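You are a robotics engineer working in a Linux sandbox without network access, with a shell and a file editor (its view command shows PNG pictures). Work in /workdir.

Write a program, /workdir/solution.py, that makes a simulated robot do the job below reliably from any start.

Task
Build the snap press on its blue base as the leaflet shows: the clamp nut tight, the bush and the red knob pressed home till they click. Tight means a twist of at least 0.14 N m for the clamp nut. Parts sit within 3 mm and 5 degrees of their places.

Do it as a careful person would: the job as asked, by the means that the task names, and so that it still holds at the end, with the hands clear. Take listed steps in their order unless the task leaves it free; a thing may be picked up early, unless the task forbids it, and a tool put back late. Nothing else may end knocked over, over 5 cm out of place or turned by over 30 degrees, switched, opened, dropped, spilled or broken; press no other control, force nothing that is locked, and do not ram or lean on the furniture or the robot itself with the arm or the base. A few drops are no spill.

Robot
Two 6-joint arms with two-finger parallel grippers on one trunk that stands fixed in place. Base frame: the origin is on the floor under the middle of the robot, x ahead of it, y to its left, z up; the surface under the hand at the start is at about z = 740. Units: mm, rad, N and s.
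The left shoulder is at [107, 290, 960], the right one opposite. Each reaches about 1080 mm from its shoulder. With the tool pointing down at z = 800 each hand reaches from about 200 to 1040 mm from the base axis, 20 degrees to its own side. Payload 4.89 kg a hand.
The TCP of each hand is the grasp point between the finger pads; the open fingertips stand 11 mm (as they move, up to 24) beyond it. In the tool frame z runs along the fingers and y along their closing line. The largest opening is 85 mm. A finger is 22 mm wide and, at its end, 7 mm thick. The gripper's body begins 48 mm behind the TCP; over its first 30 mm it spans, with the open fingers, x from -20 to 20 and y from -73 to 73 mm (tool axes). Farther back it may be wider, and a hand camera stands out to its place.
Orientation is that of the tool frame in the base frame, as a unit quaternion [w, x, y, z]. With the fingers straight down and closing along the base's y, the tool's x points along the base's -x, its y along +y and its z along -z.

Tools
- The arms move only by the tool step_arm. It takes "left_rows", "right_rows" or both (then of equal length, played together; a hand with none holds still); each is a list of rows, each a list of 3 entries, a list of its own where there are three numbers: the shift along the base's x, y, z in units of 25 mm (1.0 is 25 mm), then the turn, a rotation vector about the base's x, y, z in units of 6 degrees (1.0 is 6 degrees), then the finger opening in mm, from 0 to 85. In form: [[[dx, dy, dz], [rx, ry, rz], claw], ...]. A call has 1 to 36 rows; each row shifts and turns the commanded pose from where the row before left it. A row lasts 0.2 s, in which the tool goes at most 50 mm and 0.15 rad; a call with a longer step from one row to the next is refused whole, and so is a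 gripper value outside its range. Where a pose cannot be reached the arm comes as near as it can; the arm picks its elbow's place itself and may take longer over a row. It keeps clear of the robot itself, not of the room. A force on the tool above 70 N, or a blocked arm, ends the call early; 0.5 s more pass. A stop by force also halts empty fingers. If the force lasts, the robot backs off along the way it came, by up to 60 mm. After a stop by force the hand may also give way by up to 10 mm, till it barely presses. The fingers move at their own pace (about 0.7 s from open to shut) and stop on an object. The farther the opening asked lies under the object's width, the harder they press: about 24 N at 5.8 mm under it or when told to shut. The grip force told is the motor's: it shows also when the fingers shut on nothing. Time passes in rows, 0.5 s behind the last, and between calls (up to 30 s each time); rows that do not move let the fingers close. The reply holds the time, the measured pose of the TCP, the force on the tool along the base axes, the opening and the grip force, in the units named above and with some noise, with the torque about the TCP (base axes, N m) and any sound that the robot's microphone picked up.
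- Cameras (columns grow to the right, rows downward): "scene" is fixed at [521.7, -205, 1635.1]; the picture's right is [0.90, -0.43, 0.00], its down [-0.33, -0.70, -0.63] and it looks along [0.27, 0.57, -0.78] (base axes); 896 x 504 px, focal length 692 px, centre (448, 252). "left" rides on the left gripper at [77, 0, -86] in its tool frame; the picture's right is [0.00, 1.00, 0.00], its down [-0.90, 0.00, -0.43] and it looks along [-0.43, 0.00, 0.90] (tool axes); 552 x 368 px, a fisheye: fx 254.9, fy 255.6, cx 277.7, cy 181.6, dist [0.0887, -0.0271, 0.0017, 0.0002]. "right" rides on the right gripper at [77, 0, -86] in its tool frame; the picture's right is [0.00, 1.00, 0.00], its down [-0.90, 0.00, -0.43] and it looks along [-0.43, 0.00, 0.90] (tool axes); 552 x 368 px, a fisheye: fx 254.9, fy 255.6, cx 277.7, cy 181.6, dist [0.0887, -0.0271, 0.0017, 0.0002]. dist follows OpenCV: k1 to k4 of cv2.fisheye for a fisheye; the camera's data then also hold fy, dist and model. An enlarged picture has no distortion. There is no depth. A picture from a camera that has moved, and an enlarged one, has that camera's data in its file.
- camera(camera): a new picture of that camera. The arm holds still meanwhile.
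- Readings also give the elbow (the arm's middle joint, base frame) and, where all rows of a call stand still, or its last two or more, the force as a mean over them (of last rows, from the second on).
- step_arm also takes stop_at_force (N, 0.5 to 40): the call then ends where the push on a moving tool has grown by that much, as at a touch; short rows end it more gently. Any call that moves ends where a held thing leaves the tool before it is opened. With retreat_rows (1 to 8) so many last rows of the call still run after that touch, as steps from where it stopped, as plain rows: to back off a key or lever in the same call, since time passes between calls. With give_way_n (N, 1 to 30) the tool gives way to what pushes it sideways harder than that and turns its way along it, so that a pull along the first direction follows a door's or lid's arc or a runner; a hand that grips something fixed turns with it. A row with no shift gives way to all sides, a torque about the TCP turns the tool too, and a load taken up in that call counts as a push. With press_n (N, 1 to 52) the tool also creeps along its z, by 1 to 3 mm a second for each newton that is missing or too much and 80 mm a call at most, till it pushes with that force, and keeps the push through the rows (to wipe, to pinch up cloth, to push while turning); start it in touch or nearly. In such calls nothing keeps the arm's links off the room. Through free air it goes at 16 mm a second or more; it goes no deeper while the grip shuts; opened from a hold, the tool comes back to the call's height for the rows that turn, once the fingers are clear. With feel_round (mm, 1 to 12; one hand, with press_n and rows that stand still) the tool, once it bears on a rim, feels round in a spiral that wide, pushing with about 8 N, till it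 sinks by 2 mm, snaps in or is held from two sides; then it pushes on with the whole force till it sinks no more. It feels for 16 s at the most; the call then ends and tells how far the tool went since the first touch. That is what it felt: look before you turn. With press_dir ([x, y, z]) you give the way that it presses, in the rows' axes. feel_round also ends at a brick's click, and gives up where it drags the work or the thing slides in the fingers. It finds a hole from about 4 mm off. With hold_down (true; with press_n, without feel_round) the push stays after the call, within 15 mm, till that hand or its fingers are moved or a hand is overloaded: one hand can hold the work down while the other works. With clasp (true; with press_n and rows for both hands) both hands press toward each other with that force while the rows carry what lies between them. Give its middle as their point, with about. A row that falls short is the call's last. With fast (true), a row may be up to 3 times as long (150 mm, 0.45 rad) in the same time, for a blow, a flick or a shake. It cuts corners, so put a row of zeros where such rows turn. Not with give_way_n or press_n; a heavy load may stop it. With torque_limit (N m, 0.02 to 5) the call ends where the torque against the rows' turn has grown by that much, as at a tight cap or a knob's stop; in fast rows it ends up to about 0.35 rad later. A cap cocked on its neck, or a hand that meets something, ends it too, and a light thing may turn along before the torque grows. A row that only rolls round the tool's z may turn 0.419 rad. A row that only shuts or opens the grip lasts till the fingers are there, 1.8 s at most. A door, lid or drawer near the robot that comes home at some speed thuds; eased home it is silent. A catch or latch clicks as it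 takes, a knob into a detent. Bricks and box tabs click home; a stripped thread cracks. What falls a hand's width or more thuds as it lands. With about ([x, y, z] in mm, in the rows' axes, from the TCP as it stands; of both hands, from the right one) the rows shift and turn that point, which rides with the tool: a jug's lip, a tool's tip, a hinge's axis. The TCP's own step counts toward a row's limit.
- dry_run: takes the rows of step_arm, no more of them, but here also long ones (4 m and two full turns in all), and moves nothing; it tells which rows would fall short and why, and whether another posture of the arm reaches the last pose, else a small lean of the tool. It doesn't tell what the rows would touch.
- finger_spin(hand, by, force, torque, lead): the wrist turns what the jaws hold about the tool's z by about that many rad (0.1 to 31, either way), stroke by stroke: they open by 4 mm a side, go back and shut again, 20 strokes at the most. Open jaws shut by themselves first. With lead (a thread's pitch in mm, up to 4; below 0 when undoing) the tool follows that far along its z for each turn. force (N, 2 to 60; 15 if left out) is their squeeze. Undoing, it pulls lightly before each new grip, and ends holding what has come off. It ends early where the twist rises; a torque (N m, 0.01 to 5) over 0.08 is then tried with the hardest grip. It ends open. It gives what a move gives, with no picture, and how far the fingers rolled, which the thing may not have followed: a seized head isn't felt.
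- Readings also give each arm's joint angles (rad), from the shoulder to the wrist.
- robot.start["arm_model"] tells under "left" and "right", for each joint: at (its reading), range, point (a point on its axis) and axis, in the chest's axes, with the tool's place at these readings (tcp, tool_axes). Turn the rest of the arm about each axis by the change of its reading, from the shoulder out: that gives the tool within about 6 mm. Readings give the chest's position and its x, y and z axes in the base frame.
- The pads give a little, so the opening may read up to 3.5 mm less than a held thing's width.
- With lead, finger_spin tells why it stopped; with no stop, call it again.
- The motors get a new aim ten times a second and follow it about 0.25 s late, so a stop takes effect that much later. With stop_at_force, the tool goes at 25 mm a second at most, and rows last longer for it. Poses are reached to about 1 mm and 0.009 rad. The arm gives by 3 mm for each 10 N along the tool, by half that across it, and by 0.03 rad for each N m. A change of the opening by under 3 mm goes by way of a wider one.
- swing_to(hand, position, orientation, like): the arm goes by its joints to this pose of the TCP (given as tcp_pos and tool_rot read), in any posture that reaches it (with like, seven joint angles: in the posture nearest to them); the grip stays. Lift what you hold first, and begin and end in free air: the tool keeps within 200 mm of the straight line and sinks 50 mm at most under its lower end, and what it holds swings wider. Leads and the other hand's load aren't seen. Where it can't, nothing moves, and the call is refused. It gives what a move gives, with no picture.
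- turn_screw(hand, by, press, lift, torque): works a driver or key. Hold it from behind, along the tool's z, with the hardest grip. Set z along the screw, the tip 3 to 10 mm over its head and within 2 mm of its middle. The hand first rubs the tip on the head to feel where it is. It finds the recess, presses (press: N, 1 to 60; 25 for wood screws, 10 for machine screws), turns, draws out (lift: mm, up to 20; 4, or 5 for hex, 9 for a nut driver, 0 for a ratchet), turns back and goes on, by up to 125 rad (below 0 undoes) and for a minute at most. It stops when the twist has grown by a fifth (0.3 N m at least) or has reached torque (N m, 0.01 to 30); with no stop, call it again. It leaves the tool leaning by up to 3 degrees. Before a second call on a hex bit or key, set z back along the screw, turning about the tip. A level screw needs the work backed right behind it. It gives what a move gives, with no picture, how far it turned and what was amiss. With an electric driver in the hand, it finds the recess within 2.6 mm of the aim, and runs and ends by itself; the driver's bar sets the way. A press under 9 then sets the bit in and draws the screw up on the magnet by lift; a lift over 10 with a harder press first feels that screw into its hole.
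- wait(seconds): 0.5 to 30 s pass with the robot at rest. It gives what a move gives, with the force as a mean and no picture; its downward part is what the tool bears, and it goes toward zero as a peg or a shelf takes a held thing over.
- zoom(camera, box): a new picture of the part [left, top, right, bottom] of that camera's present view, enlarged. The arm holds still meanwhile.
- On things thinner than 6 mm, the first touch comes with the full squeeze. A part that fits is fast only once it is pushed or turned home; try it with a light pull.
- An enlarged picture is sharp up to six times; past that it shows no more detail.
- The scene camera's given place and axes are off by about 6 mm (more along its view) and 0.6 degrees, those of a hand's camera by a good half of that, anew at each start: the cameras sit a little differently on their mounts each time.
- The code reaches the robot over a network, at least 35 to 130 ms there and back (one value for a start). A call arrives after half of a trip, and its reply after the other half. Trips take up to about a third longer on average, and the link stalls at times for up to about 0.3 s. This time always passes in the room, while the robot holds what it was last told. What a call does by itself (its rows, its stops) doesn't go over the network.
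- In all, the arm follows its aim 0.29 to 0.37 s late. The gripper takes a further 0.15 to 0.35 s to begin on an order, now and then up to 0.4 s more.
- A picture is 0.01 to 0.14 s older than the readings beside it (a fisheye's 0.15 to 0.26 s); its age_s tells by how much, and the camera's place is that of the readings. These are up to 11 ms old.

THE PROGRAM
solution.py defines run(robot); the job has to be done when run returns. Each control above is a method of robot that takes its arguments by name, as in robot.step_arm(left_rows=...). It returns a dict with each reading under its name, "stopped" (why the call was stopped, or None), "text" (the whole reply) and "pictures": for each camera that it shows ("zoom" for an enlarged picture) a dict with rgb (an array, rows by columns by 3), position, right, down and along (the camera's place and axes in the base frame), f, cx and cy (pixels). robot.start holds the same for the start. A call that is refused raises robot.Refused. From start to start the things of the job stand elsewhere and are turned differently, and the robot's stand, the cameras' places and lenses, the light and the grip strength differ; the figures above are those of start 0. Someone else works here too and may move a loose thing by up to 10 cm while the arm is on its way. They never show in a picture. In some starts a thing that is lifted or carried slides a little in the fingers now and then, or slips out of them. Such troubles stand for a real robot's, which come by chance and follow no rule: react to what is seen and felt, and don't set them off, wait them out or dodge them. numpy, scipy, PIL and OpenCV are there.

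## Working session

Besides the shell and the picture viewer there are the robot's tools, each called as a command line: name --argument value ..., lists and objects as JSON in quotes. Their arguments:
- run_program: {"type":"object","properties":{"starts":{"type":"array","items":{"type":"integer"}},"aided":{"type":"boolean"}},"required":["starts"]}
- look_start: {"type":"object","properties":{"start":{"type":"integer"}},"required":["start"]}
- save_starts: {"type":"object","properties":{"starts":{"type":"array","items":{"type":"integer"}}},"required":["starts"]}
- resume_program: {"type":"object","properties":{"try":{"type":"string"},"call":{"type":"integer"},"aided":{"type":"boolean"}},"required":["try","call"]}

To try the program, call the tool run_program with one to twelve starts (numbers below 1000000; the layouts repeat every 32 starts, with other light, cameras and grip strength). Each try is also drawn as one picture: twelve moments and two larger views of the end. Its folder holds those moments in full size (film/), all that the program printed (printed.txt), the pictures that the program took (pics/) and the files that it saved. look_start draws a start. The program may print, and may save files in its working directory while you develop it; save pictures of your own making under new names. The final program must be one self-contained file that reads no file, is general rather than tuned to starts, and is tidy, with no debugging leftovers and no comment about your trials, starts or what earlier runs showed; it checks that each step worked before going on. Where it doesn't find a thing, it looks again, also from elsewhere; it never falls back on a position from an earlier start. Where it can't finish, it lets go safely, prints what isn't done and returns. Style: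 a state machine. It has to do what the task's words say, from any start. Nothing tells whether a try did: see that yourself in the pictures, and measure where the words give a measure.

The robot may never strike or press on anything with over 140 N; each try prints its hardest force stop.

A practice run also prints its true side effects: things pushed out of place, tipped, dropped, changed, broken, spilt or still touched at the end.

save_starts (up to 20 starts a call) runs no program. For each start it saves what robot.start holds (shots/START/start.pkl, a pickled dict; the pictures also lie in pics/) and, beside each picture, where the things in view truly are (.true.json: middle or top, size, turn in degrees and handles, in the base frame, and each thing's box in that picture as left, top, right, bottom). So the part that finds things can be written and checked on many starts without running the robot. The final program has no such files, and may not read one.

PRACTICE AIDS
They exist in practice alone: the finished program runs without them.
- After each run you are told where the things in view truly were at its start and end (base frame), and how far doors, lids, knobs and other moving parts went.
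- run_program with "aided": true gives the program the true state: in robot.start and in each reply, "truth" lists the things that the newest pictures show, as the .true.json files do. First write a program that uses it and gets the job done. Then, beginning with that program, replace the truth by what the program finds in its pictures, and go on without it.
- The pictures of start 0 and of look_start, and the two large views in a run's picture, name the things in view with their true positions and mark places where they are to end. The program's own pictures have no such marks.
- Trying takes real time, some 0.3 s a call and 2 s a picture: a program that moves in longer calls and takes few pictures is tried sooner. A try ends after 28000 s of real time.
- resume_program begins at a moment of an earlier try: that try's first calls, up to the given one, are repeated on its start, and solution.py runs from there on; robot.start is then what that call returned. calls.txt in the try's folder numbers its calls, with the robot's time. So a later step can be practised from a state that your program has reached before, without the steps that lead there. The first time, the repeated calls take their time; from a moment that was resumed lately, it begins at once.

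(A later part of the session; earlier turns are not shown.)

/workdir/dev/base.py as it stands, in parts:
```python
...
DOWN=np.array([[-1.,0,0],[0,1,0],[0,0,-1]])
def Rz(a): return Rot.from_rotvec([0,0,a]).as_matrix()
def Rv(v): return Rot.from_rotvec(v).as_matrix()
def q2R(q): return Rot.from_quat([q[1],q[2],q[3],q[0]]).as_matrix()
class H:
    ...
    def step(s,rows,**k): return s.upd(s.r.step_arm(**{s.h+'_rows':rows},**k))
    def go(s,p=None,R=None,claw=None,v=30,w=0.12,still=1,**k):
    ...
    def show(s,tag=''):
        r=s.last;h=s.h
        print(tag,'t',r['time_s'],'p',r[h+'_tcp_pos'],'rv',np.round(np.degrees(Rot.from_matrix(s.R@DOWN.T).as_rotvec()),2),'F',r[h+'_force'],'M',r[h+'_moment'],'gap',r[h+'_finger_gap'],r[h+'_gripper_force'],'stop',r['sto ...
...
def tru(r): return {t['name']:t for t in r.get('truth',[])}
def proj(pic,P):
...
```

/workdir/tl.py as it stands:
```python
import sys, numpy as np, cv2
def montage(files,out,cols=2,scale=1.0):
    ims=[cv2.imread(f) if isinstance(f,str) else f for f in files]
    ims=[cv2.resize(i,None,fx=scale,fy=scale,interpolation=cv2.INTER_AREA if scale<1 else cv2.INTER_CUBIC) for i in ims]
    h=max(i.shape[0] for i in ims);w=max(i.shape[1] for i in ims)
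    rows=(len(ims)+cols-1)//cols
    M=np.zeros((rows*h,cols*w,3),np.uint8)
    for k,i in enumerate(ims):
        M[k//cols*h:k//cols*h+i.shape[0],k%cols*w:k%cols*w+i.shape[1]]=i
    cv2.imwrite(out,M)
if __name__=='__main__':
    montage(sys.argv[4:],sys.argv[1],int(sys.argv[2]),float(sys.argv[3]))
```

View /tmp/m.png

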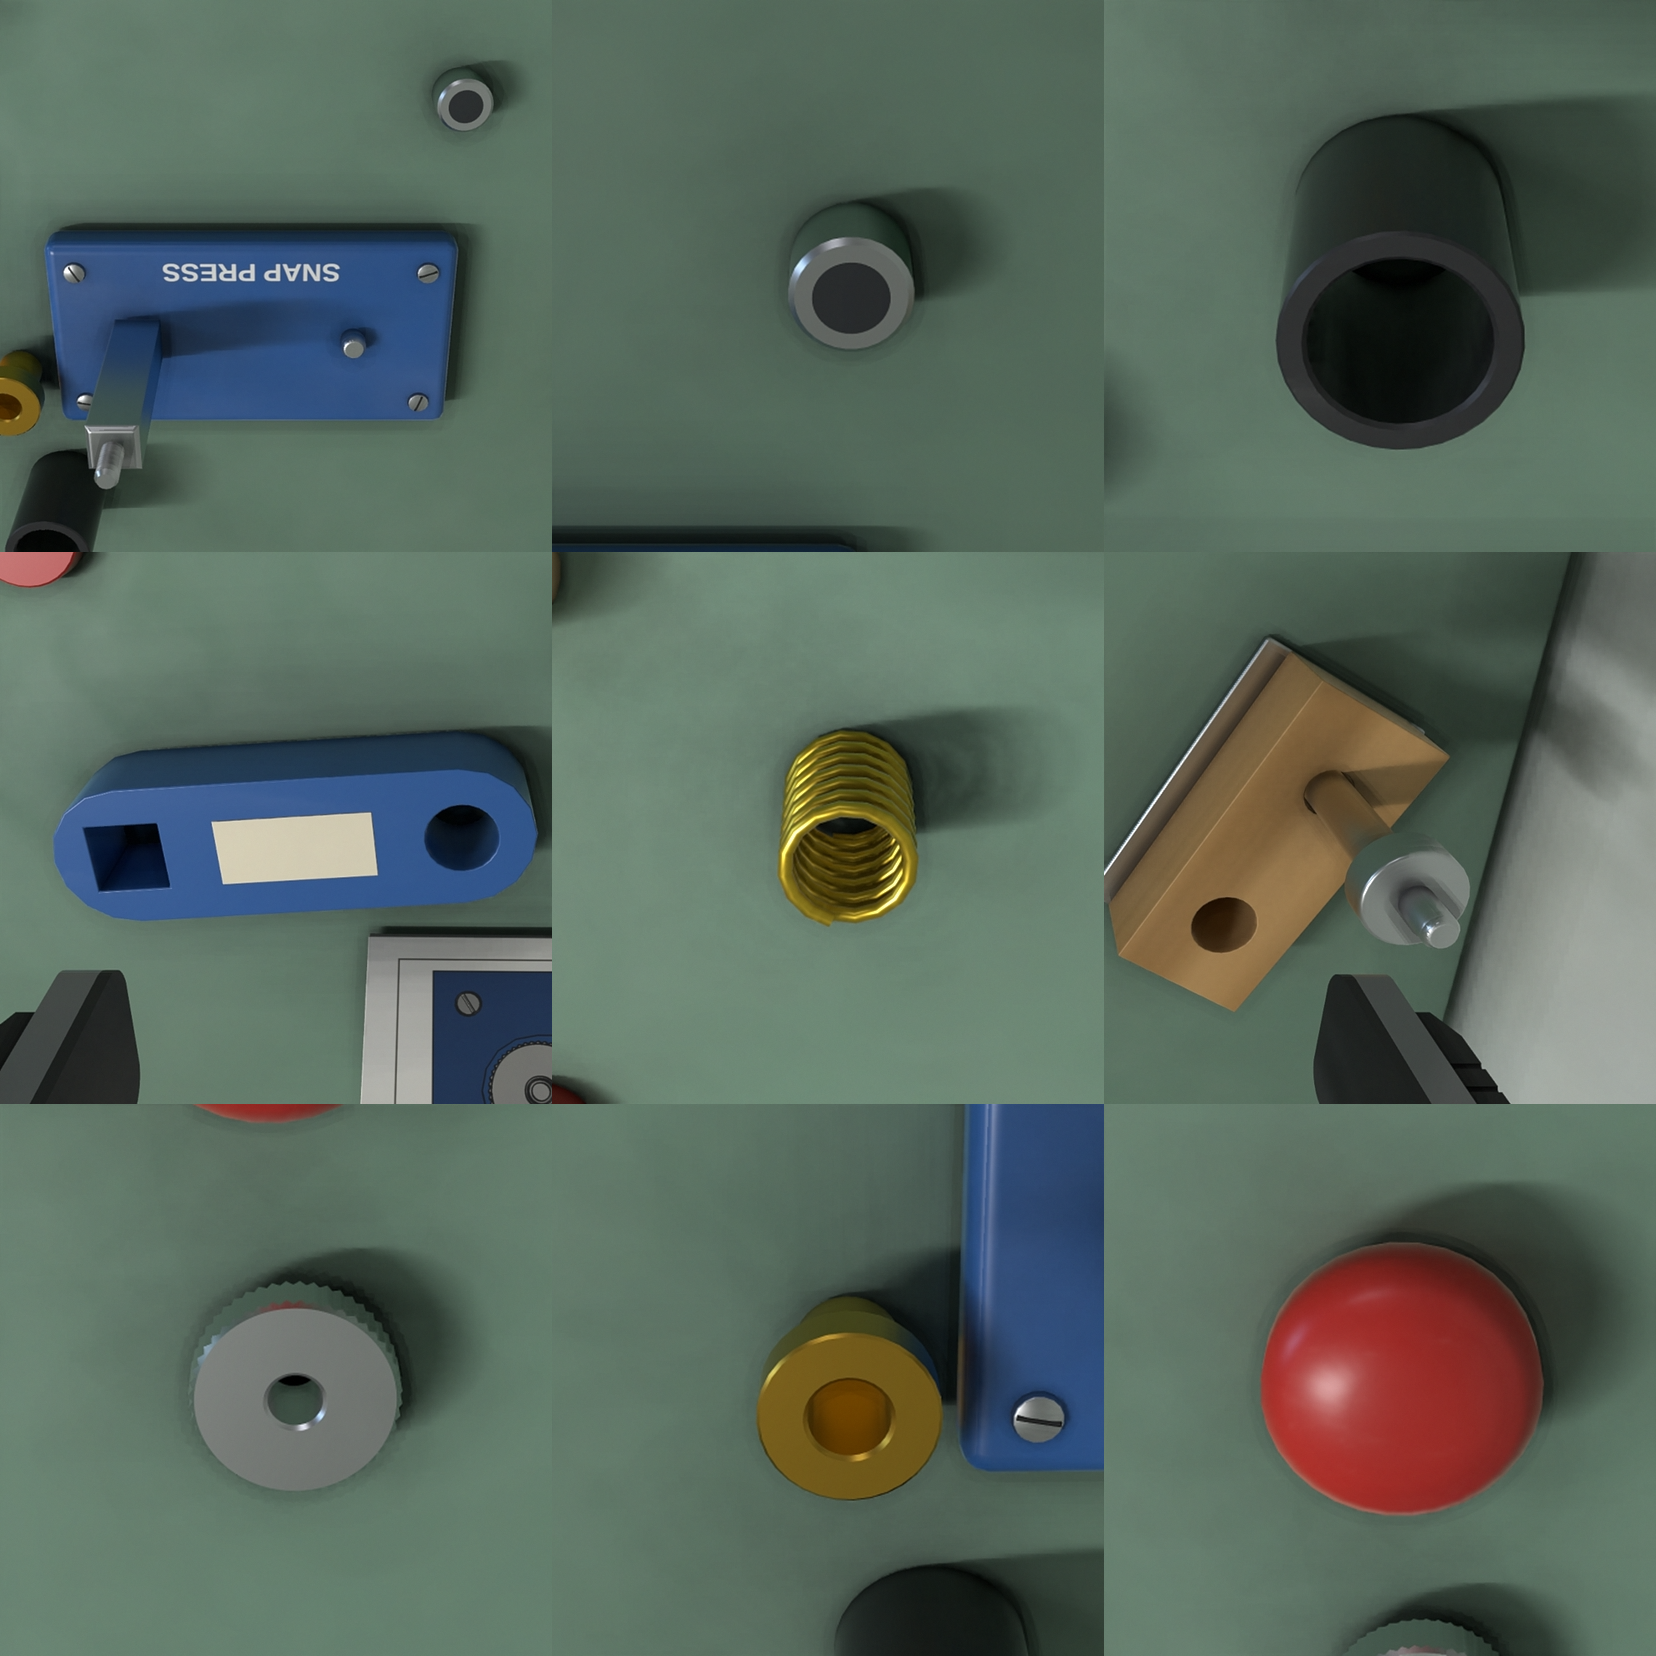

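View /tmp/m2.png

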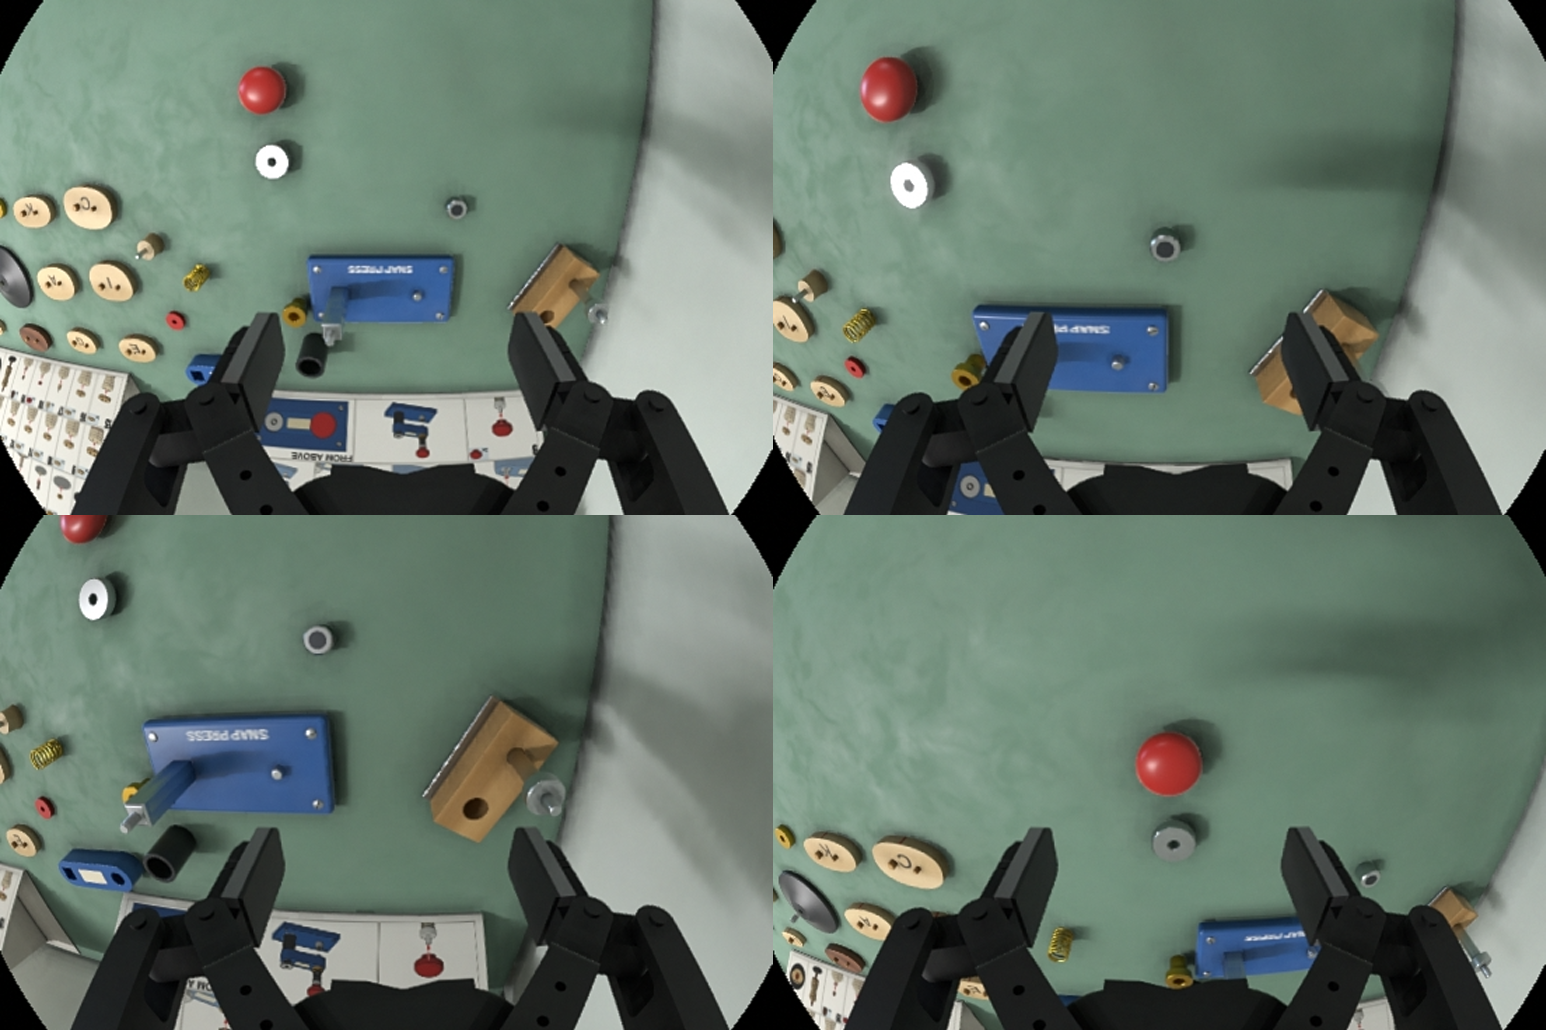

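```bash
cd /workdir; cat >> dev/base.py <<'E'
def zoom_at(robot,cam,pic,P,z):
    uv=proj(pic,P); h,w=pic['rgb'].shape[:2]
    a=w/2/z; b=a if cam!='scene' else h/2/z
    u=min(max(uv[0],a),w-a); v=min(max(uv[1],b),h-b)
    return robot.zoom(camera=cam,box=[u-a,v-b,u+a,v+b])
def pose(yaw=0,tilt=0,az=0):
    # tip tilted toward azimuth az
    a=math.radians(az)
    return Rv(np.array([math.sin(a),-math.cos(a),0])*math.radians(tilt))@Rz(math.radians(yaw))@DOWN
E
cat dev/base.py > solution.py; cat >> solution.py <<'E'
def run(robot):
    L=H(robot); Rr=H(robot,'right')
    log=[]
    Rr.go([400,-330,1120]); Rr.show('right')
    sc=robot.start['pictures']['scene']
    for yaw,claw in ((0,85),(0,20),(90,85),(90,20)):
        L.go([480,250,900],pose(yaw),claw=claw,still=6); L.show('grip')
        r=zoom_at(robot,'scene',sc,[480,250,1010],1.6); log.append(('grip',r))
    L.claw=85
    B=np.array([660,315,790.])
    for yaw,tilt,az,d in ((0,0,0,130),(0,0,0,220),(70,0,0,150),(140,0,0,150),(-70,0,0,150),(-140,0,0,150),(0,25,0,150),(-90,25,90,150),(90,25,90,150),(0,20,180,170)):
        R=pose(yaw,tilt,az)
        cam=B-R@np.array([-0.30,0,0.954])*(d+90)
        p=cam-R@np.array([77,0,-86])
        if abs(yaw+70)<1: L.go([560,300,980],pose(30))
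        L.go(p,R,still=3); L.show('base')
        r=robot.camera(camera='left'); log.append(('fish',r))
        r=zoom_at(robot,'left',r['pictures']['left'],B,2.6); log.append(('base',r))
    pickle.dump(log,open('log.pkl','wb'))
E
```

```text
(no output)
```

run_program --starts '[1]'

```text
start 1: the program ran to its end; ended at 66 s after 40 calls; force stops 0; side effects: none; picture: runs/004_start1/film.png
truly, at the start (base frame, mm): lower die middle [483.0, 404.0, 748.0], turned 88.0 degrees; column spacer middle [523.0, 340.0, 763.0], turned 39.0 degrees; press head middle [512.0, 211.0, 753.0], turned -66.0 degrees; return spring middle [674.0, 544.0, 755.0], turned -174.0 degrees; press ram middle [734.0, 492.0, 795.0], turned -102.0 degrees; clamp nut middle [610.0, 194.0, 748.0], turned -128.0 degrees; guide bush middle [780.0, 240.0, 754.0], turned -132.0 degrees; palm knob middle [589.0, 417.0, 755.0], turned -20.0 degrees; form neck middle [622.0, 32.0, 759.0], turned -90.0 degrees; form slice middle [568.0, -53.0, 750.0], turned -97.0 degrees; form slice middle [672.0, -53.0, 750.0], turned -90.0 degrees; form slice middle [567.0, -173.0, 750.0], turned -91.0 degrees; neck disc middle [732.0, 32.0, 744.0], turned -90.0 degrees; form slice middle [678.0, -173.0, 750.0], turned -84.0 degrees
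truly, at the end (base frame, mm): lower die middle [483.0, 404.0, 748.0], turned 88.0 degrees; column spacer middle [523.0, 340.0, 763.0], turned 39.0 degrees; press head middle [512.0, 211.0, 753.0], turned -66.0 degrees; return spring middle [674.0, 544.0, 755.0], turned -174.0 degrees; press ram middle [734.0, 492.0, 795.0], turned -102.0 degrees; clamp nut middle [610.0, 194.0, 748.0], turned -128.0 degrees; guide bush middle [780.0, 240.0, 754.0], turned -132.0 degrees; palm knob middle [589.0, 417.0, 755.0], turned -20.0 degrees; snap press leaflet middle [943.0, 293.0, 873.0], turned -91.0 degrees; ram block middle [758.0, 487.0, 757.0], turned -12.0 degrees; neck disc middle [732.0, 32.0, 744.0], turned -90.0 degrees; form neck middle [622.0, 32.0, 759.0], turned -90.0 degrees; column collar middle [557.0, -268.0, 745.0], turned -90.0 degrees; form slice middle [672.0, -53.0, 750.0], turned -90.0 degrees; form slice middle [786.0, -53.0, 750.0], turned -83.0 degrees; form slice middle [567.0, -173.0, 750.0], turned -91.0 degrees
, -2.967]"]
grip t 10.2 p [480.8, 249.0, 899.6] rv [0. 0. 0.] F [-0.1, 0.1, -0.4] M [0.0, -0.02, 0.0] gap 20.3 0.0 stop None ["left joints allow a turn about the tool's z of: [3.142, -2.967]"]
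grip t 15.2 p [477.8, 249.1, 898.9] rv [ 0.13  0.13 90.  ] F [1.1, 0.5, 1.0] M [0.0, -0.02, 0.0] gap 85.3 0.0 stop None ["left joints allow a turn about the tool's z of: [4.712, -1.396]"]
grip t 17.4 p [479.1, 249.7, 900.2] rv [-0.13 -0.13 90.  ] F [0.2, 0.1, -0.4] M [0.0, 0.04, -0.02] gap 19.9 0.0 stop None ["left joints allow a turn about the tool's z of: [4.712, -1.396]"]
base t 21.8 p [672.0, 314.2, 914.3] rv [-0.11  0.23 -0.11] F [-0.5, -0.6, 0.1] M [0.0, 0.02, 0.0] gap 85.2 0.0 stop None ["left joints allow a turn about the tool's z of: [2.967, -2.967]"]
base t 23.9 p [643.2, 316.2, 1002.0] rv [ 0.23 -0.34 -0.11] F [-0.1, 1.1, 0.4] M [-0.03, -0.04, 0.01] gap 85.2 0.0 stop None ["left joints allow a turn about the tool's z of: [2.967, -2.967]"]
base t 27.7 p [662.0, 317.8, 930.0] rv [ 0.   0.  70.3] F [0.1, -0.2, 0.4] M [0.01, 0.01, 0.0] gap 85.2 0.0 stop None ["left joints allow a turn about the tool's z of: [4.189, -1.745]"]
base t 31.5 p [657.2, 318.8, 933.3] rv [  0.     0.   139.76] F [-0.6, 0.4, -0.1] M [-0.01, -0.02, -0.03] gap 85.2 0.1 stop None ["left joints allow a turn about the tool's z of: [5.411, -0.524]"]
base t 40.3 p [662.8, 310.1, 931.5] rv [  0.37   0.24 -70.05] F [-0.5, 0.4, -0.7] M [0.01, 0.0, -0.01] gap 85.2 0.0 stop None ["left joints allow a turn about the tool's z of: [1.745, -4.189]"]
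base t 44.2 p [656.2, 312.8, 931.3] rv [  -0.15   -0.   -140.01] F [0.3, -0.1, -0.4] M [-0.04, 0.03, 0.0] gap 85.2 0.1 stop None ["left joints allow a turn about the tool's z of: [0.524, -5.411]"]
base t 49.9 p [603.1, 314.7, 922.7] rv [  0.35 -24.96   0.12] F [-0.1, 0.3, 0.4] M [-0.05, 0.02, -0.02] gap 85.2 0.0 stop None ["left joints allow a turn about the tool's z of: [2.967, -2.967]"]
base t 54.5 p [660.9, 250.0, 918.7] rv [ 19.22  19.6  -88.39] F [0.2, -0.6, 0.6] M [0.0, -0.06, -0.02] gap 85.2 0.0 stop None ["left joints allow a turn about the tool's z of: [1.745, -4.363]"]
base t 61.5 p [660.2, 257.7, 919.8] rv [ 19.61 -19.48  88.45] F [0.1, -0.2, -0.2] M [0.01, 0.0, 0.01] gap 85.2 0.2 stop None ["left joints allow a turn about the tool's z of: [4.712, -1.222]"]
base t 66.1 p [713.7, 315.0, 942.1] rv [-0.12 20.28  0.23] F [-0.9, -0.3, 0.2] M [-0.02, 0.01, 0.0] gap 85.2 0.1 stop None ["left joints allow a turn about the tool's z of: [2.967, -2.967]"]
```

```bash
cd /workdir; P=runs/004_start1/pics; Z=($(ls $P/*zoom.png)); python3 tl.py /tmp/m.png 2 1 ${Z[@]:0:4};  python3 tl.py /tmp/m2.png 4 0.8 ${Z[@]:4:10}
```

```text
(no output)
```

View /tmp/m.png

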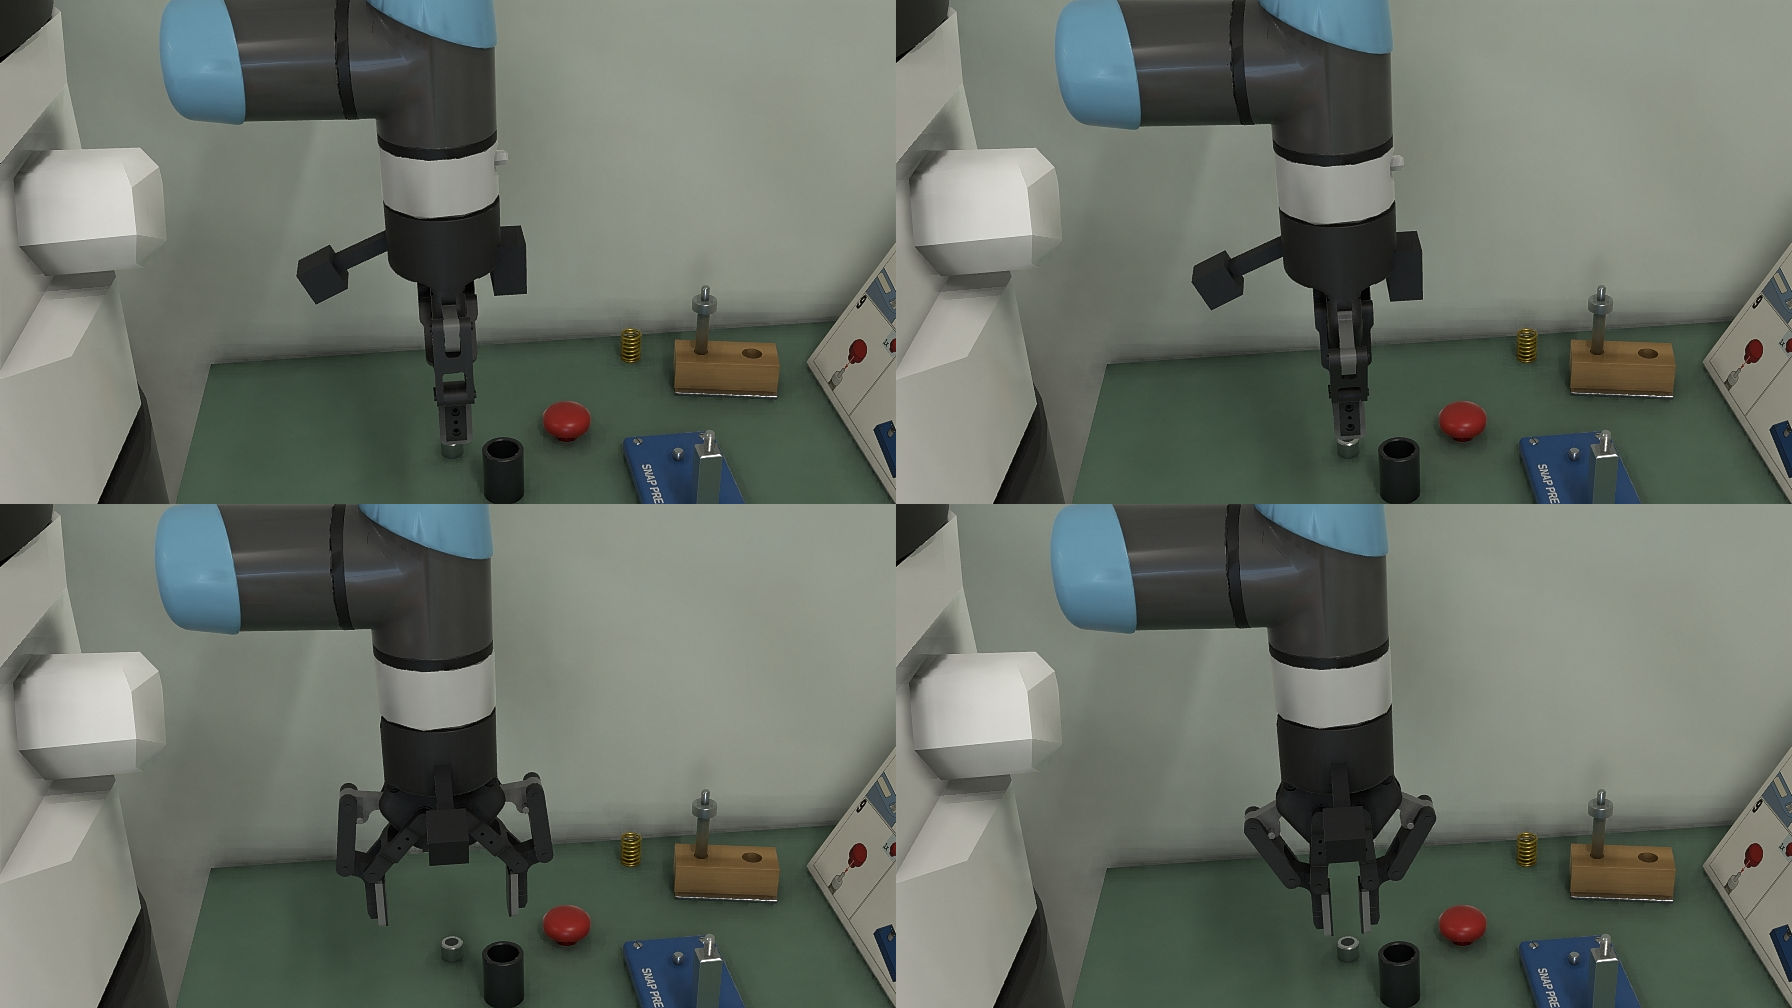

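View /tmp/m2.png

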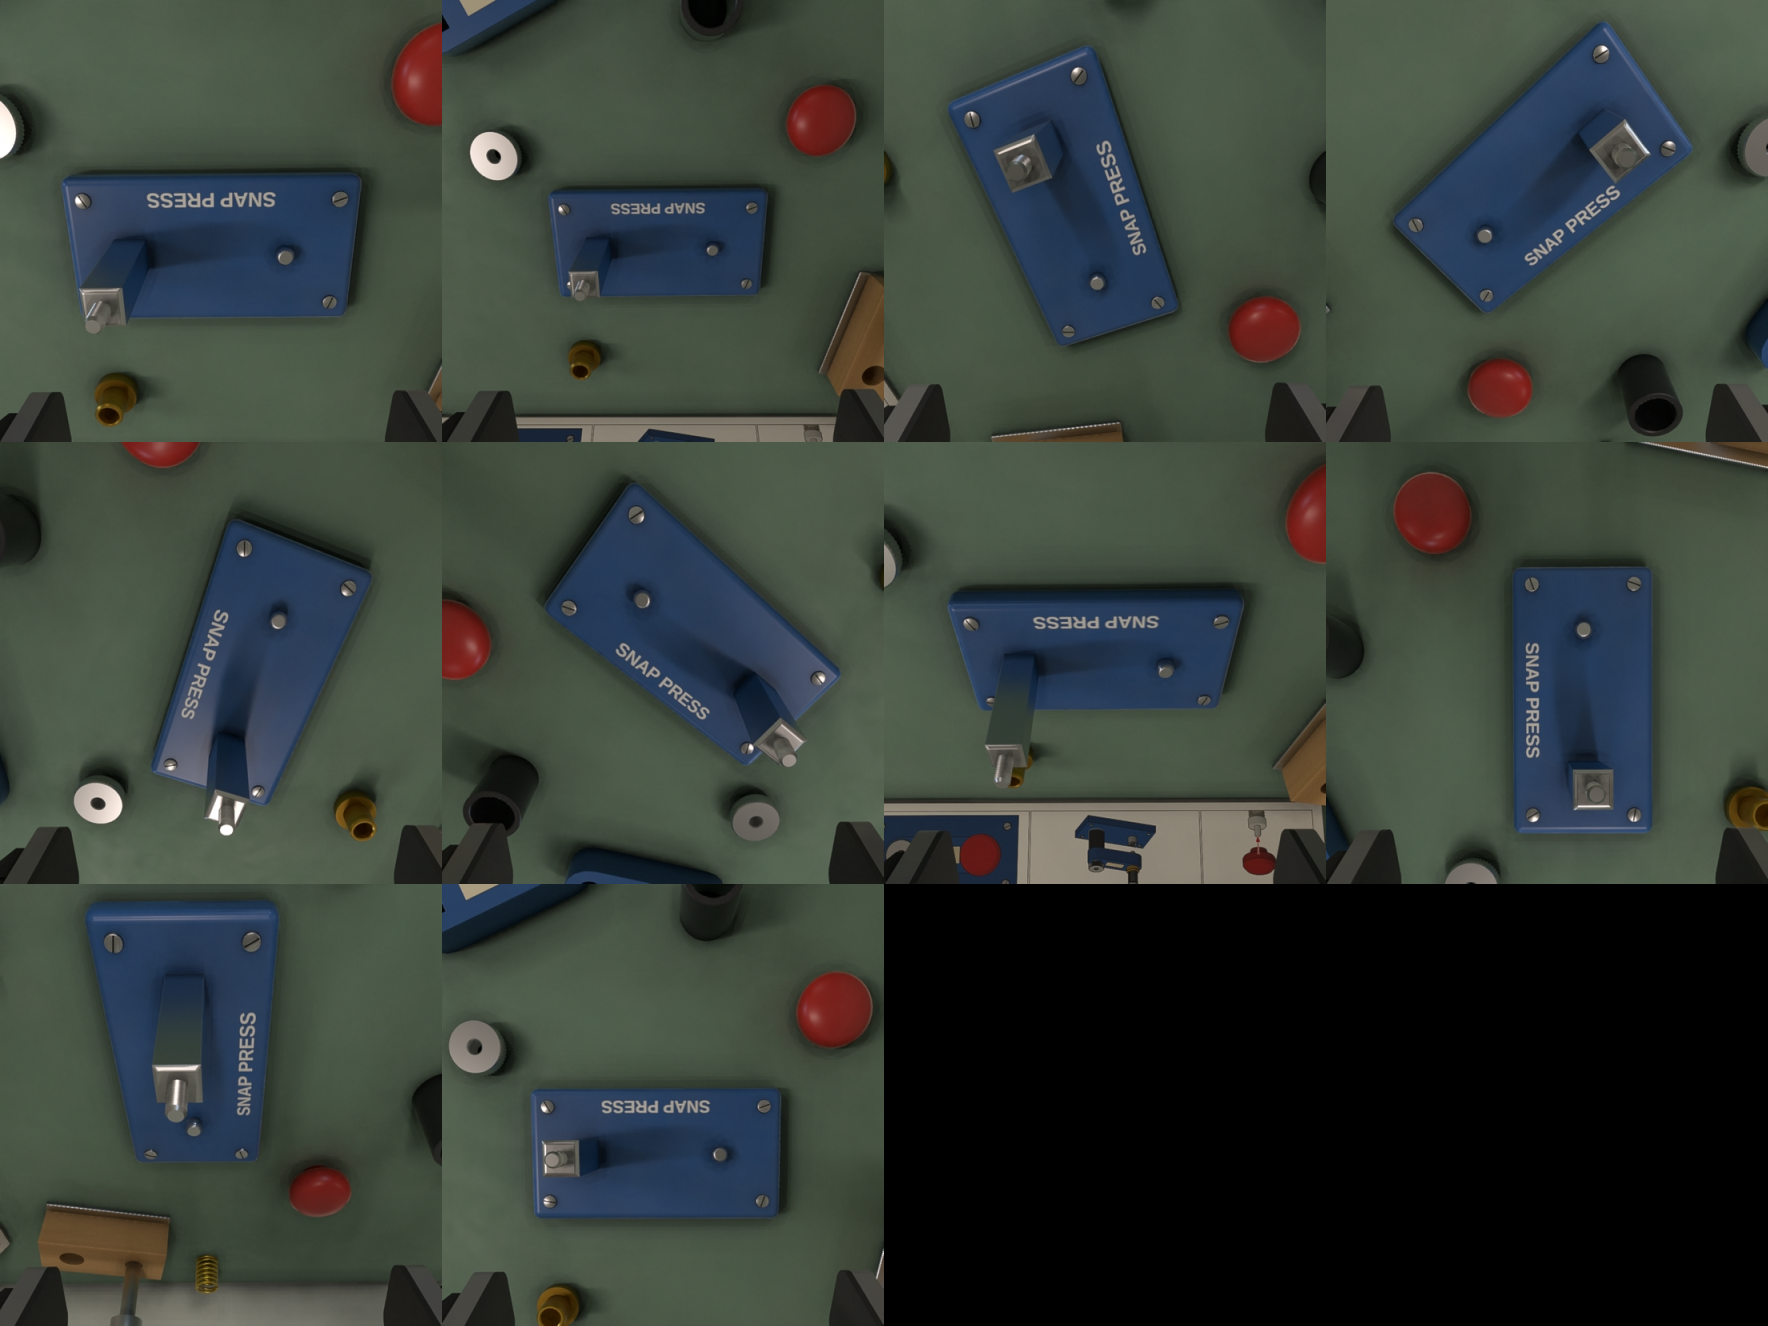

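```bash
cd /workdir; cat > dev/ba.py <<'E'
import sys; sys.path.insert(0,'dev')
from base import *
from scipy.optimize import least_squares
from scipy.ndimage import map_coordinates
log=pickle.load(open('runs/004_start1/log.pkl','rb'))
V=[(r,r['pictures']['zoom']) for t,r in log if t=='base']
def back(pic,uv,z):
    d=pic['along']+pic['right']*(uv[0]-pic['cx'])/pic['f']+pic['down']*(uv[1]-pic['cy'])/pic['f']
    return pic['position']+d*(z-pic['position'][2])/d[2]
for r,p in V:
    R=q2R(r['left_tool_rot']); t=np.array(r['left_tcp_pos'])
    C=np.stack([p['right'],p['down'],p['along']],1)
    print(np.round(R.T@(p['position']-t),2),np.round(np.degrees(Rot.from_matrix(R.T@C).as_rotvec()),2),p['f'])
s=np.array([[82,201],[340,199],[329,301]])/0.8
S=[back(V[0][1],u,756.5) for u in s]; S.append(S[0]+S[2]-S[1]); S=np.array(S); print(S)
def fit(pic,c,rad=3.9):
    im=pic['rgb'].astype(float); b=cv2.GaussianBlur((im[...,2]-im[...,0]),(0,0),0.8)
    a=np.linspace(0,2*np.pi,48,endpoint=False); D=np.stack([np.cos(a),np.sin(a),0*a],1)
    def samp(P):
        uv=proj(pic,P); return map_coordinates(b,[uv[...,1],uv[...,0]],order=1,mode='nearest')
    g=np.arange(-7,7.1,.35); G=np.stack(np.meshgrid(g,g,[0.]),-1).reshape(-1,3)+c
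    sc=np.median(samp(G[:,None]+D*5.)-samp(G[:,None]+D*3.),1); c=G[sc.argmax()]
    for it in range(3):
        rr=np.arange(2.8,5.4,.05); pr=samp(c+D[:,None]*rr[None,:,None]); gr=np.gradient(pr,axis=1)
        k=gr.argmax(1); pts=c[:2]+D[:,:2]*rr[k][:,None]
        f=least_squares(lambda x:np.linalg.norm(pts-x[:2],axis=1)-x[2],[*c[:2],rad],loss='cauchy',f_scale=.1)
        c=np.array([*f.x[:2],c[2]])
    return c,f.x[2],np.median(abs(f.fun))
obs=[]
for i,(r,p) in enumerate(V):
    for j in range(4):
        c,rad,e=fit(p,S[j]); 
        if e<0.09 and 3.5<rad<4.4: obs.append((i,j,proj(p,c)))
        print(i,j,np.round(c[:2]-S[j][:2],2),round(rad,2),round(e,2),end=' | ')
    print()
def cor(p,x):
    C=np.stack([p['right'],p['down'],p['along']],1); C2=C@Rv(x[3:6])
    return dict(p,position=p['position']+C@x[:3],right=C2[:,0],down=C2[:,1],along=C2[:,2],f=p['f']*(1+x[6]))
def res(x,ff):
    P=x[7:].reshape(4,3)
    return np.concatenate([proj(cor(V[i][1],x),P[j])-uv for i,j,uv in obs]+[[x[6]*ff]])
for ff in (1e6,1):
    f=least_squares(res,np.r_[np.zeros(7),S.ravel()],args=(ff,),loss='soft_l1',f_scale=.5,x_scale=np.r_[[1]*3,[.003]*4,[1]*12])
    P=f.x[7:].reshape(4,3)
    print(f.x[:3],np.degrees(f.x[3:6]),f.x[6],P,np.sqrt(np.mean(f.fun**2)),[np.linalg.norm(P[k]-P[k-1]) for k in range(4)])
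    if ff>1: pickle.dump(f.x,open('/tmp/cal1.pkl','wb')); print(np.round(f.fun[:-1].reshape(-1,2),1).tolist())
E
python3 dev/ba.py
```

```text
Traceback (most recent call last):
  File "/workdir/dev/ba.py", line 11, in <module>
    R=q2R(r['left_tool_rot']); t=np.array(r['left_tcp_pos'])
          ~^^^^^^^^^^^^^^^^^
KeyError: 'left_tool_rot'
```

```bash
cd /workdir; python3 -c "
import pickle
log=pickle.load(open('runs/004_start1/log.pkl','rb'))
for t,r in log[4:6]: print(t,r.keys(),r['text'])
"
sed -i '/^for r,p in V:/,+3d' dev/ba.py; python3 dev/ba.py
```

```text
fish dict_keys(['stopped', 'text', 'taken', 'pictures']) taken
base dict_keys(['stopped', 'text', '2.27 times; it has an f, cx and cy of its own', 'pictures']) 2.27 times; it has an f, cx and cy of its own
[[651.14073929 241.93755791 756.5       ]
 [650.27510824 377.9235361  756.5       ]
 [709.44526481 378.02113895 756.5       ]
 [710.31089586 242.03516076 756.5       ]]
0 0 [0.01 0.1 ] 4.08 0.11 | 0 1 [-0.06 -0.21] 4.14 0.08 | 0 2 [0.52 0.18] 4.12 0.08 | 0 3 [-4.51 -3.46] 5.11 0.23 | 
1 0 [-0.39  0.81] 4.02 0.12 | 1 1 [-0.45  0.37] 4.1 0.12 | 1 2 [0.13 0.62] 3.94 0.14 | 1 3 [-0.18  0.88] 3.79 0.31 | 
2 0 [-3.31  0.86] 4.13 0.06 | 2 1 [-3.51  0.18] 4.18 0.1 | 2 2 [-2.94  0.67] 4.14 0.11 | 2 3 [-2.71  1.2 ] 4.17 0.06 | 
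3 0 [-5.   -2.14] 4.12 0.1 | 3 1 [-5.09 -2.79] 4.13 0.11 | 3 2 [-4.5  -2.48] 4.17 0.09 | 3 3 [-4.4  -1.84] 4.16 0.08 | 
4 0 [ 0.68 -3.03] 3.85 0.18 | 4 1 [ 0.54 -3.77] 4.14 0.07 | 4 2 [ 1.17 -3.38] 4.15 0.06 | 4 3 [ 1.21 -2.75] 3.85 0.19 | 
5 0 [-1.98 -4.86] 4.05 0.14 | 5 1 [-2.14 -5.6 ] 4.13 0.09 | 5 2 [-1.54 -5.3 ] 4.12 0.08 | 5 3 [-1.45 -4.86] 3.96 0.15 | 
6 0 [ 0.6  -0.11] 4.14 0.12 | 6 1 [ 0.26 -0.05] 4.17 0.15 | 6 2 [0.88 0.28] 4.31 0.22 | 6 3 [ 1.03 -1.05] 3.0 0.23 | 
7 0 [ 0.15 -3.71] 4.08 0.09 | 7 1 [ 0.14 -4.71] 4.13 0.12 | 7 2 [ 0.61 -4.35] 4.16 0.09 | 7 3 [ 0.54 -3.44] 4.09 0.09 | 
8 0 [-4.5   0.52] 4.19 0.06 | 8 1 [-4.57  0.01] 4.26 0.19 | 8 2 [-3.75  0.71] 4.27 0.21 | 8 3 [-3.67  0.83] 4.21 0.09 | 
9 0 [0.07 0.74] 4.08 0.13 | 9 1 [ 0.05 -0.15] 4.17 0.09 | 9 2 [0.46 0.18] 4.18 0.05 | 9 3 [0.42 1.2 ] 3.99 0.1 | 
[-2.22765203 -2.95332414  4.04689849] [-0.05495242 -0.0473104   0.35876109] 6.427667918213524e-12 [[648.88044456 241.57778709 757.31774972]
 [648.80021121 374.35114441 756.41406997]
 [707.42388698 374.49057693 756.61994366]
 [707.54912687 241.66318298 756.51013069]] 0.19356533776754445 [np.float64(58.67430293731505), np.float64(132.77645683548184), np.float64(58.62420307115615), np.float64(132.82749838268876)]
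[[-0.2, -0.1], [-0.0, 0.1], [0.3, -0.1], [0.2, -0.1], [-0.0, 0.1], [0.1, -0.0], [0.3, 0.0], [0.2, -0.0], [-0.2, 0.1], [-0.5, -0.0], [0.0, 0.2], [0.3, -0.1], [-0.3, 0.0], [-0.4, -0.1]]
[-2.56900177 -3.62221381  1.07241387] [-0.20097064  0.04839435  0.19687378] 0.009717624001990985 [[649.09697746 241.25444885 756.68010653]
 [648.53758266 374.48331293 755.97924506]
 [707.37187336 374.80796429 756.28196899]
 [707.97687629 241.56803893 755.93741899]] 0.1862461981352994 [np.float64(58.885417632344165), np.float64(133.23188188818978), np.float64(58.83596521318144), np.float64(133.24174441676266)]
```

```bash
cd /workdir; sed -i 's/if e<0.09 and 3.5<rad<4.4/if e<0.13 and 4.0<rad<4.3/' dev/ba.py; cat >> dev/ba.py <<'E'
x=pickle.load(open('/tmp/cal1.pkl','rb')); P=x[7:].reshape(4,3); C=P.mean(0); print('centre',C)
PV=[cor(p,x) for r,p in V]
pickle.dump((PV,C),open('/tmp/pv1.pkl','wb'))
# ortho crops
def ortho(pic,c,half,res=0.12):
    g=np.arange(-half,half,res); X,Y=np.meshgrid(g,g)
    uv=proj(pic,np.stack([c[0]+X,c[1]-Y,0*X+c[2]],-1)).astype(np.float32)
    return cv2.remap(pic['rgb'][...,::-1],uv[...,0],uv[...,1],cv2.INTER_CUBIC)
def tri(L):
    A=np.zeros((3,3));b=np.zeros(3)
    for i,uv in L:
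        p=PV[i]; uv=(np.array(uv)-[(i%4)*441.6,(i//4)*441.6])/0.8
        d=back(p,uv,700)-p['position'];d/=np.linalg.norm(d);M=np.eye(3)-np.outer(d,d);A+=M;b+=M@p['position']
    return np.linalg.solve(A,b)
print('pin',tri([(0,(285,257)),(2,(1097,283)),(3,(1485,236)),(4,(279,622)),(5,(643,601)),(6,(1166,671)),(7,(1583,630)),(8,(194,1130)),(9,(721,1155))])-C)
print('stud',tri([(0,(93,325)),(2,(1017,169)),(3,(1626,157)),(4,(226,829)),(5,(789,760)),(6,(1002,781)),(7,(1594,793)),(8,(176,1114)),(9,(553,1160))])-C)
E
python3 dev/ba.py | tail -18 | cut -c1-600
```

```text
4 0 [ 0.68 -3.03] 3.85 0.18 | 4 1 [ 0.54 -3.77] 4.14 0.07 | 4 2 [ 1.17 -3.38] 4.15 0.06 | 4 3 [ 1.21 -2.75] 3.85 0.19 | 
5 0 [-1.98 -4.86] 4.05 0.14 | 5 1 [-2.14 -5.6 ] 4.13 0.09 | 5 2 [-1.54 -5.3 ] 4.12 0.08 | 5 3 [-1.45 -4.86] 3.96 0.15 | 
6 0 [ 0.6  -0.11] 4.14 0.12 | 6 1 [ 0.26 -0.05] 4.17 0.15 | 6 2 [0.88 0.28] 4.31 0.22 | 6 3 [ 1.03 -1.05] 3.0 0.23 | 
7 0 [ 0.15 -3.71] 4.08 0.09 | 7 1 [ 0.14 -4.71] 4.13 0.12 | 7 2 [ 0.61 -4.35] 4.16 0.09 | 7 3 [ 0.54 -3.44] 4.09 0.09 | 
8 0 [-4.5   0.52] 4.19 0.06 | 8 1 [-4.57  0.01] 4.26 0.19 | 8 2 [-3.75  0.71] 4.27 0.21 | 8 3 [-3.67  0.83] 4.21 0.09 | 
9 0 [0.07 0.74] 4.08 0.13 | 9 1 [ 0.05 -0.15] 4.17 0.09 | 9 2 [0.46 0.18] 4.18 0.05 | 9 3 [0.42 1.2 ] 3.99 0.1 | 
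[-1.53060987 -2.91462158 -0.10655482] [-0.16606639 -0.19958017  0.32249608] 4.2532122686679776e-11 [[648.59111634 240.39280349 756.38019859]
 [648.53036709 375.470231   756.05847187]
 [708.1856164  375.49137012 756.20777869]
 [708.1981559  240.43450767 756.30993797]] 0.28008227127370033 [np.float64(59.60709556774833), np.float64(135.0778243145106), np.float64(59.65543989619658), np.float64(135.056901670378)]
[[0.4, 0.2], [-0.1, 0.0], [-0.2, 0.1], [-0.3, 0.4], [-0.8, 0.3], [0.4, -0.0], [0.1, -0.0], [-0.0, -0.3], [0.3, 0.0], [0.4, 0.3], [0.1, -0.1], [0.1, 0.1], [0.3, 0.2], [0.3, -0.3], [0.4, -0.1], [-0.5, 0.1], [-0.6, 0.0], [-0.1, -0.1], [0.1, -0.1], [0.2, 0.1], [0.2, 0.0], [0.1, -0.1], [-0.5, -0.1], [-0.9, -0.1], [0.0, -0.3], [-0.1, -0.2], [-0.2, -0.1]]
[-1.48053965 -2.92901959 -0.27382595] [-0.10979196 -0.20812371  0.33880619] 0.009318288039667385 [[648.70370387 241.0096435  756.48399382]
 [648.67912909 374.92684381 756.31610393]
 [707.80251265 374.94600811 756.38004559]
 [707.81937872 241.02650635 756.27072057]] 0.26180404613355446 [np.float64(59.11606196414568), np.float64(133.9173078029581), np.float64(59.12342124254354), np.float64(133.91954744056548)]
centre [678.37631393 307.94722807 756.23909678]
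pin [-0.12019597 39.52015571  6.8582842 ]
stud [ -0.19908446 -44.91117308  83.42655401]
```

```bash
cd /workdir; cat >> dev/base.py <<'E'
def tip(w): return 24-57.15*(1-math.cos(math.asin((w/2-5.5)/57.15)))
def exact(L,p,R,n=3,tol=0.25,verbose=False,**k):
    L.go(p,R,**k)
    for i in range(n):
        e=np.array(p)-L.p; a=np.degrees(Rot.from_matrix(R@L.R.T).as_rotvec())
        if verbose: print('   err',np.round(e,2),np.round(a,2))
        if np.linalg.norm(e)<tol and np.linalg.norm(a)<0.2: break
        L.go(p,R)
def shift(L,d,n=1,still=0,**k):
    return L.step([[list(np.array(d,float)/n/25),[0,0,0],L.claw]]*n+[[[0,0,0],[0,0,0],L.claw]]*still,**k)
def grip(L,w):
    L.claw=w; return L.step([[[0,0,0],[0,0,0],w]])
def snap(robot,z=2.5,c=(276,255)):
    a=184/z
    return robot.zoom(camera='left',box=[c[0]-a,c[1]-a,c[0]+a,min(368,c[1]+a)])
_e=extra
def extra(r): return [l for l in _e(r) if 'joints allow' not in l]
E
cat dev/base.py > solution.py; cat >> solution.py <<'E'
def run(robot):
    L=H(robot); Rr=H(robot,'right'); T=tru(robot.start)
    Rr.go([400,-330,1120])
    PIN=np.array([678.4,347.9]); COL=np.array([678.4,262.9])
    def pick(c,w,h,R):
        z=740+h+tip(w)
        L.go([*L.p[:2],930]); L.go([*c,930],R,claw=w+20)
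        exact(L,[*c,z+30],R,verbose=True)
        shift(L,[0,0,-30],3,2); L.show('down')
        grip(L,0); L.show('grip'); snap(robot)
        shift(L,[0,0,930-z],6,3); L.show('up')
        return z-740
    def put(c,z0,z1,R,w):
        L.go([*c,930],R)
        exact(L,[*c,z0],R,verbose=True); snap(robot)
        shift(L,[0,0,z1-2-z0],max(2,int((z0-z1)/4)),stop_at_force=5); L.show('touch (want %.1f)'%z1)
        if L.p[2]>z1+1.5:
            shift(L,[0,0,0],2,press_n=10,feel_round=4); L.show('feel')
            shift(L,[0,0,z1-2-L.p[2]],max(2,int((L.p[2]-z1)/4)),stop_at_force=5); L.show('touch2')
        snap(robot)
    R=pose(0)
    o=pick(T['lower die']['centre'][:2],20,4,R)
    put(PIN,756+o+12,756+o,R,20); grip(L,32); L.show('open')
    o=pick(T['column spacer']['centre'][:2],35,25,R)
    put(COL,756+o+88,756+o,R,35); grip(L,47); L.show('open')
    hd=T['press head']; y=hd['yaw']
    o=pick(hd['centre'][:2],38,5,pose(y+180))
E
```

```text
(no output)
```

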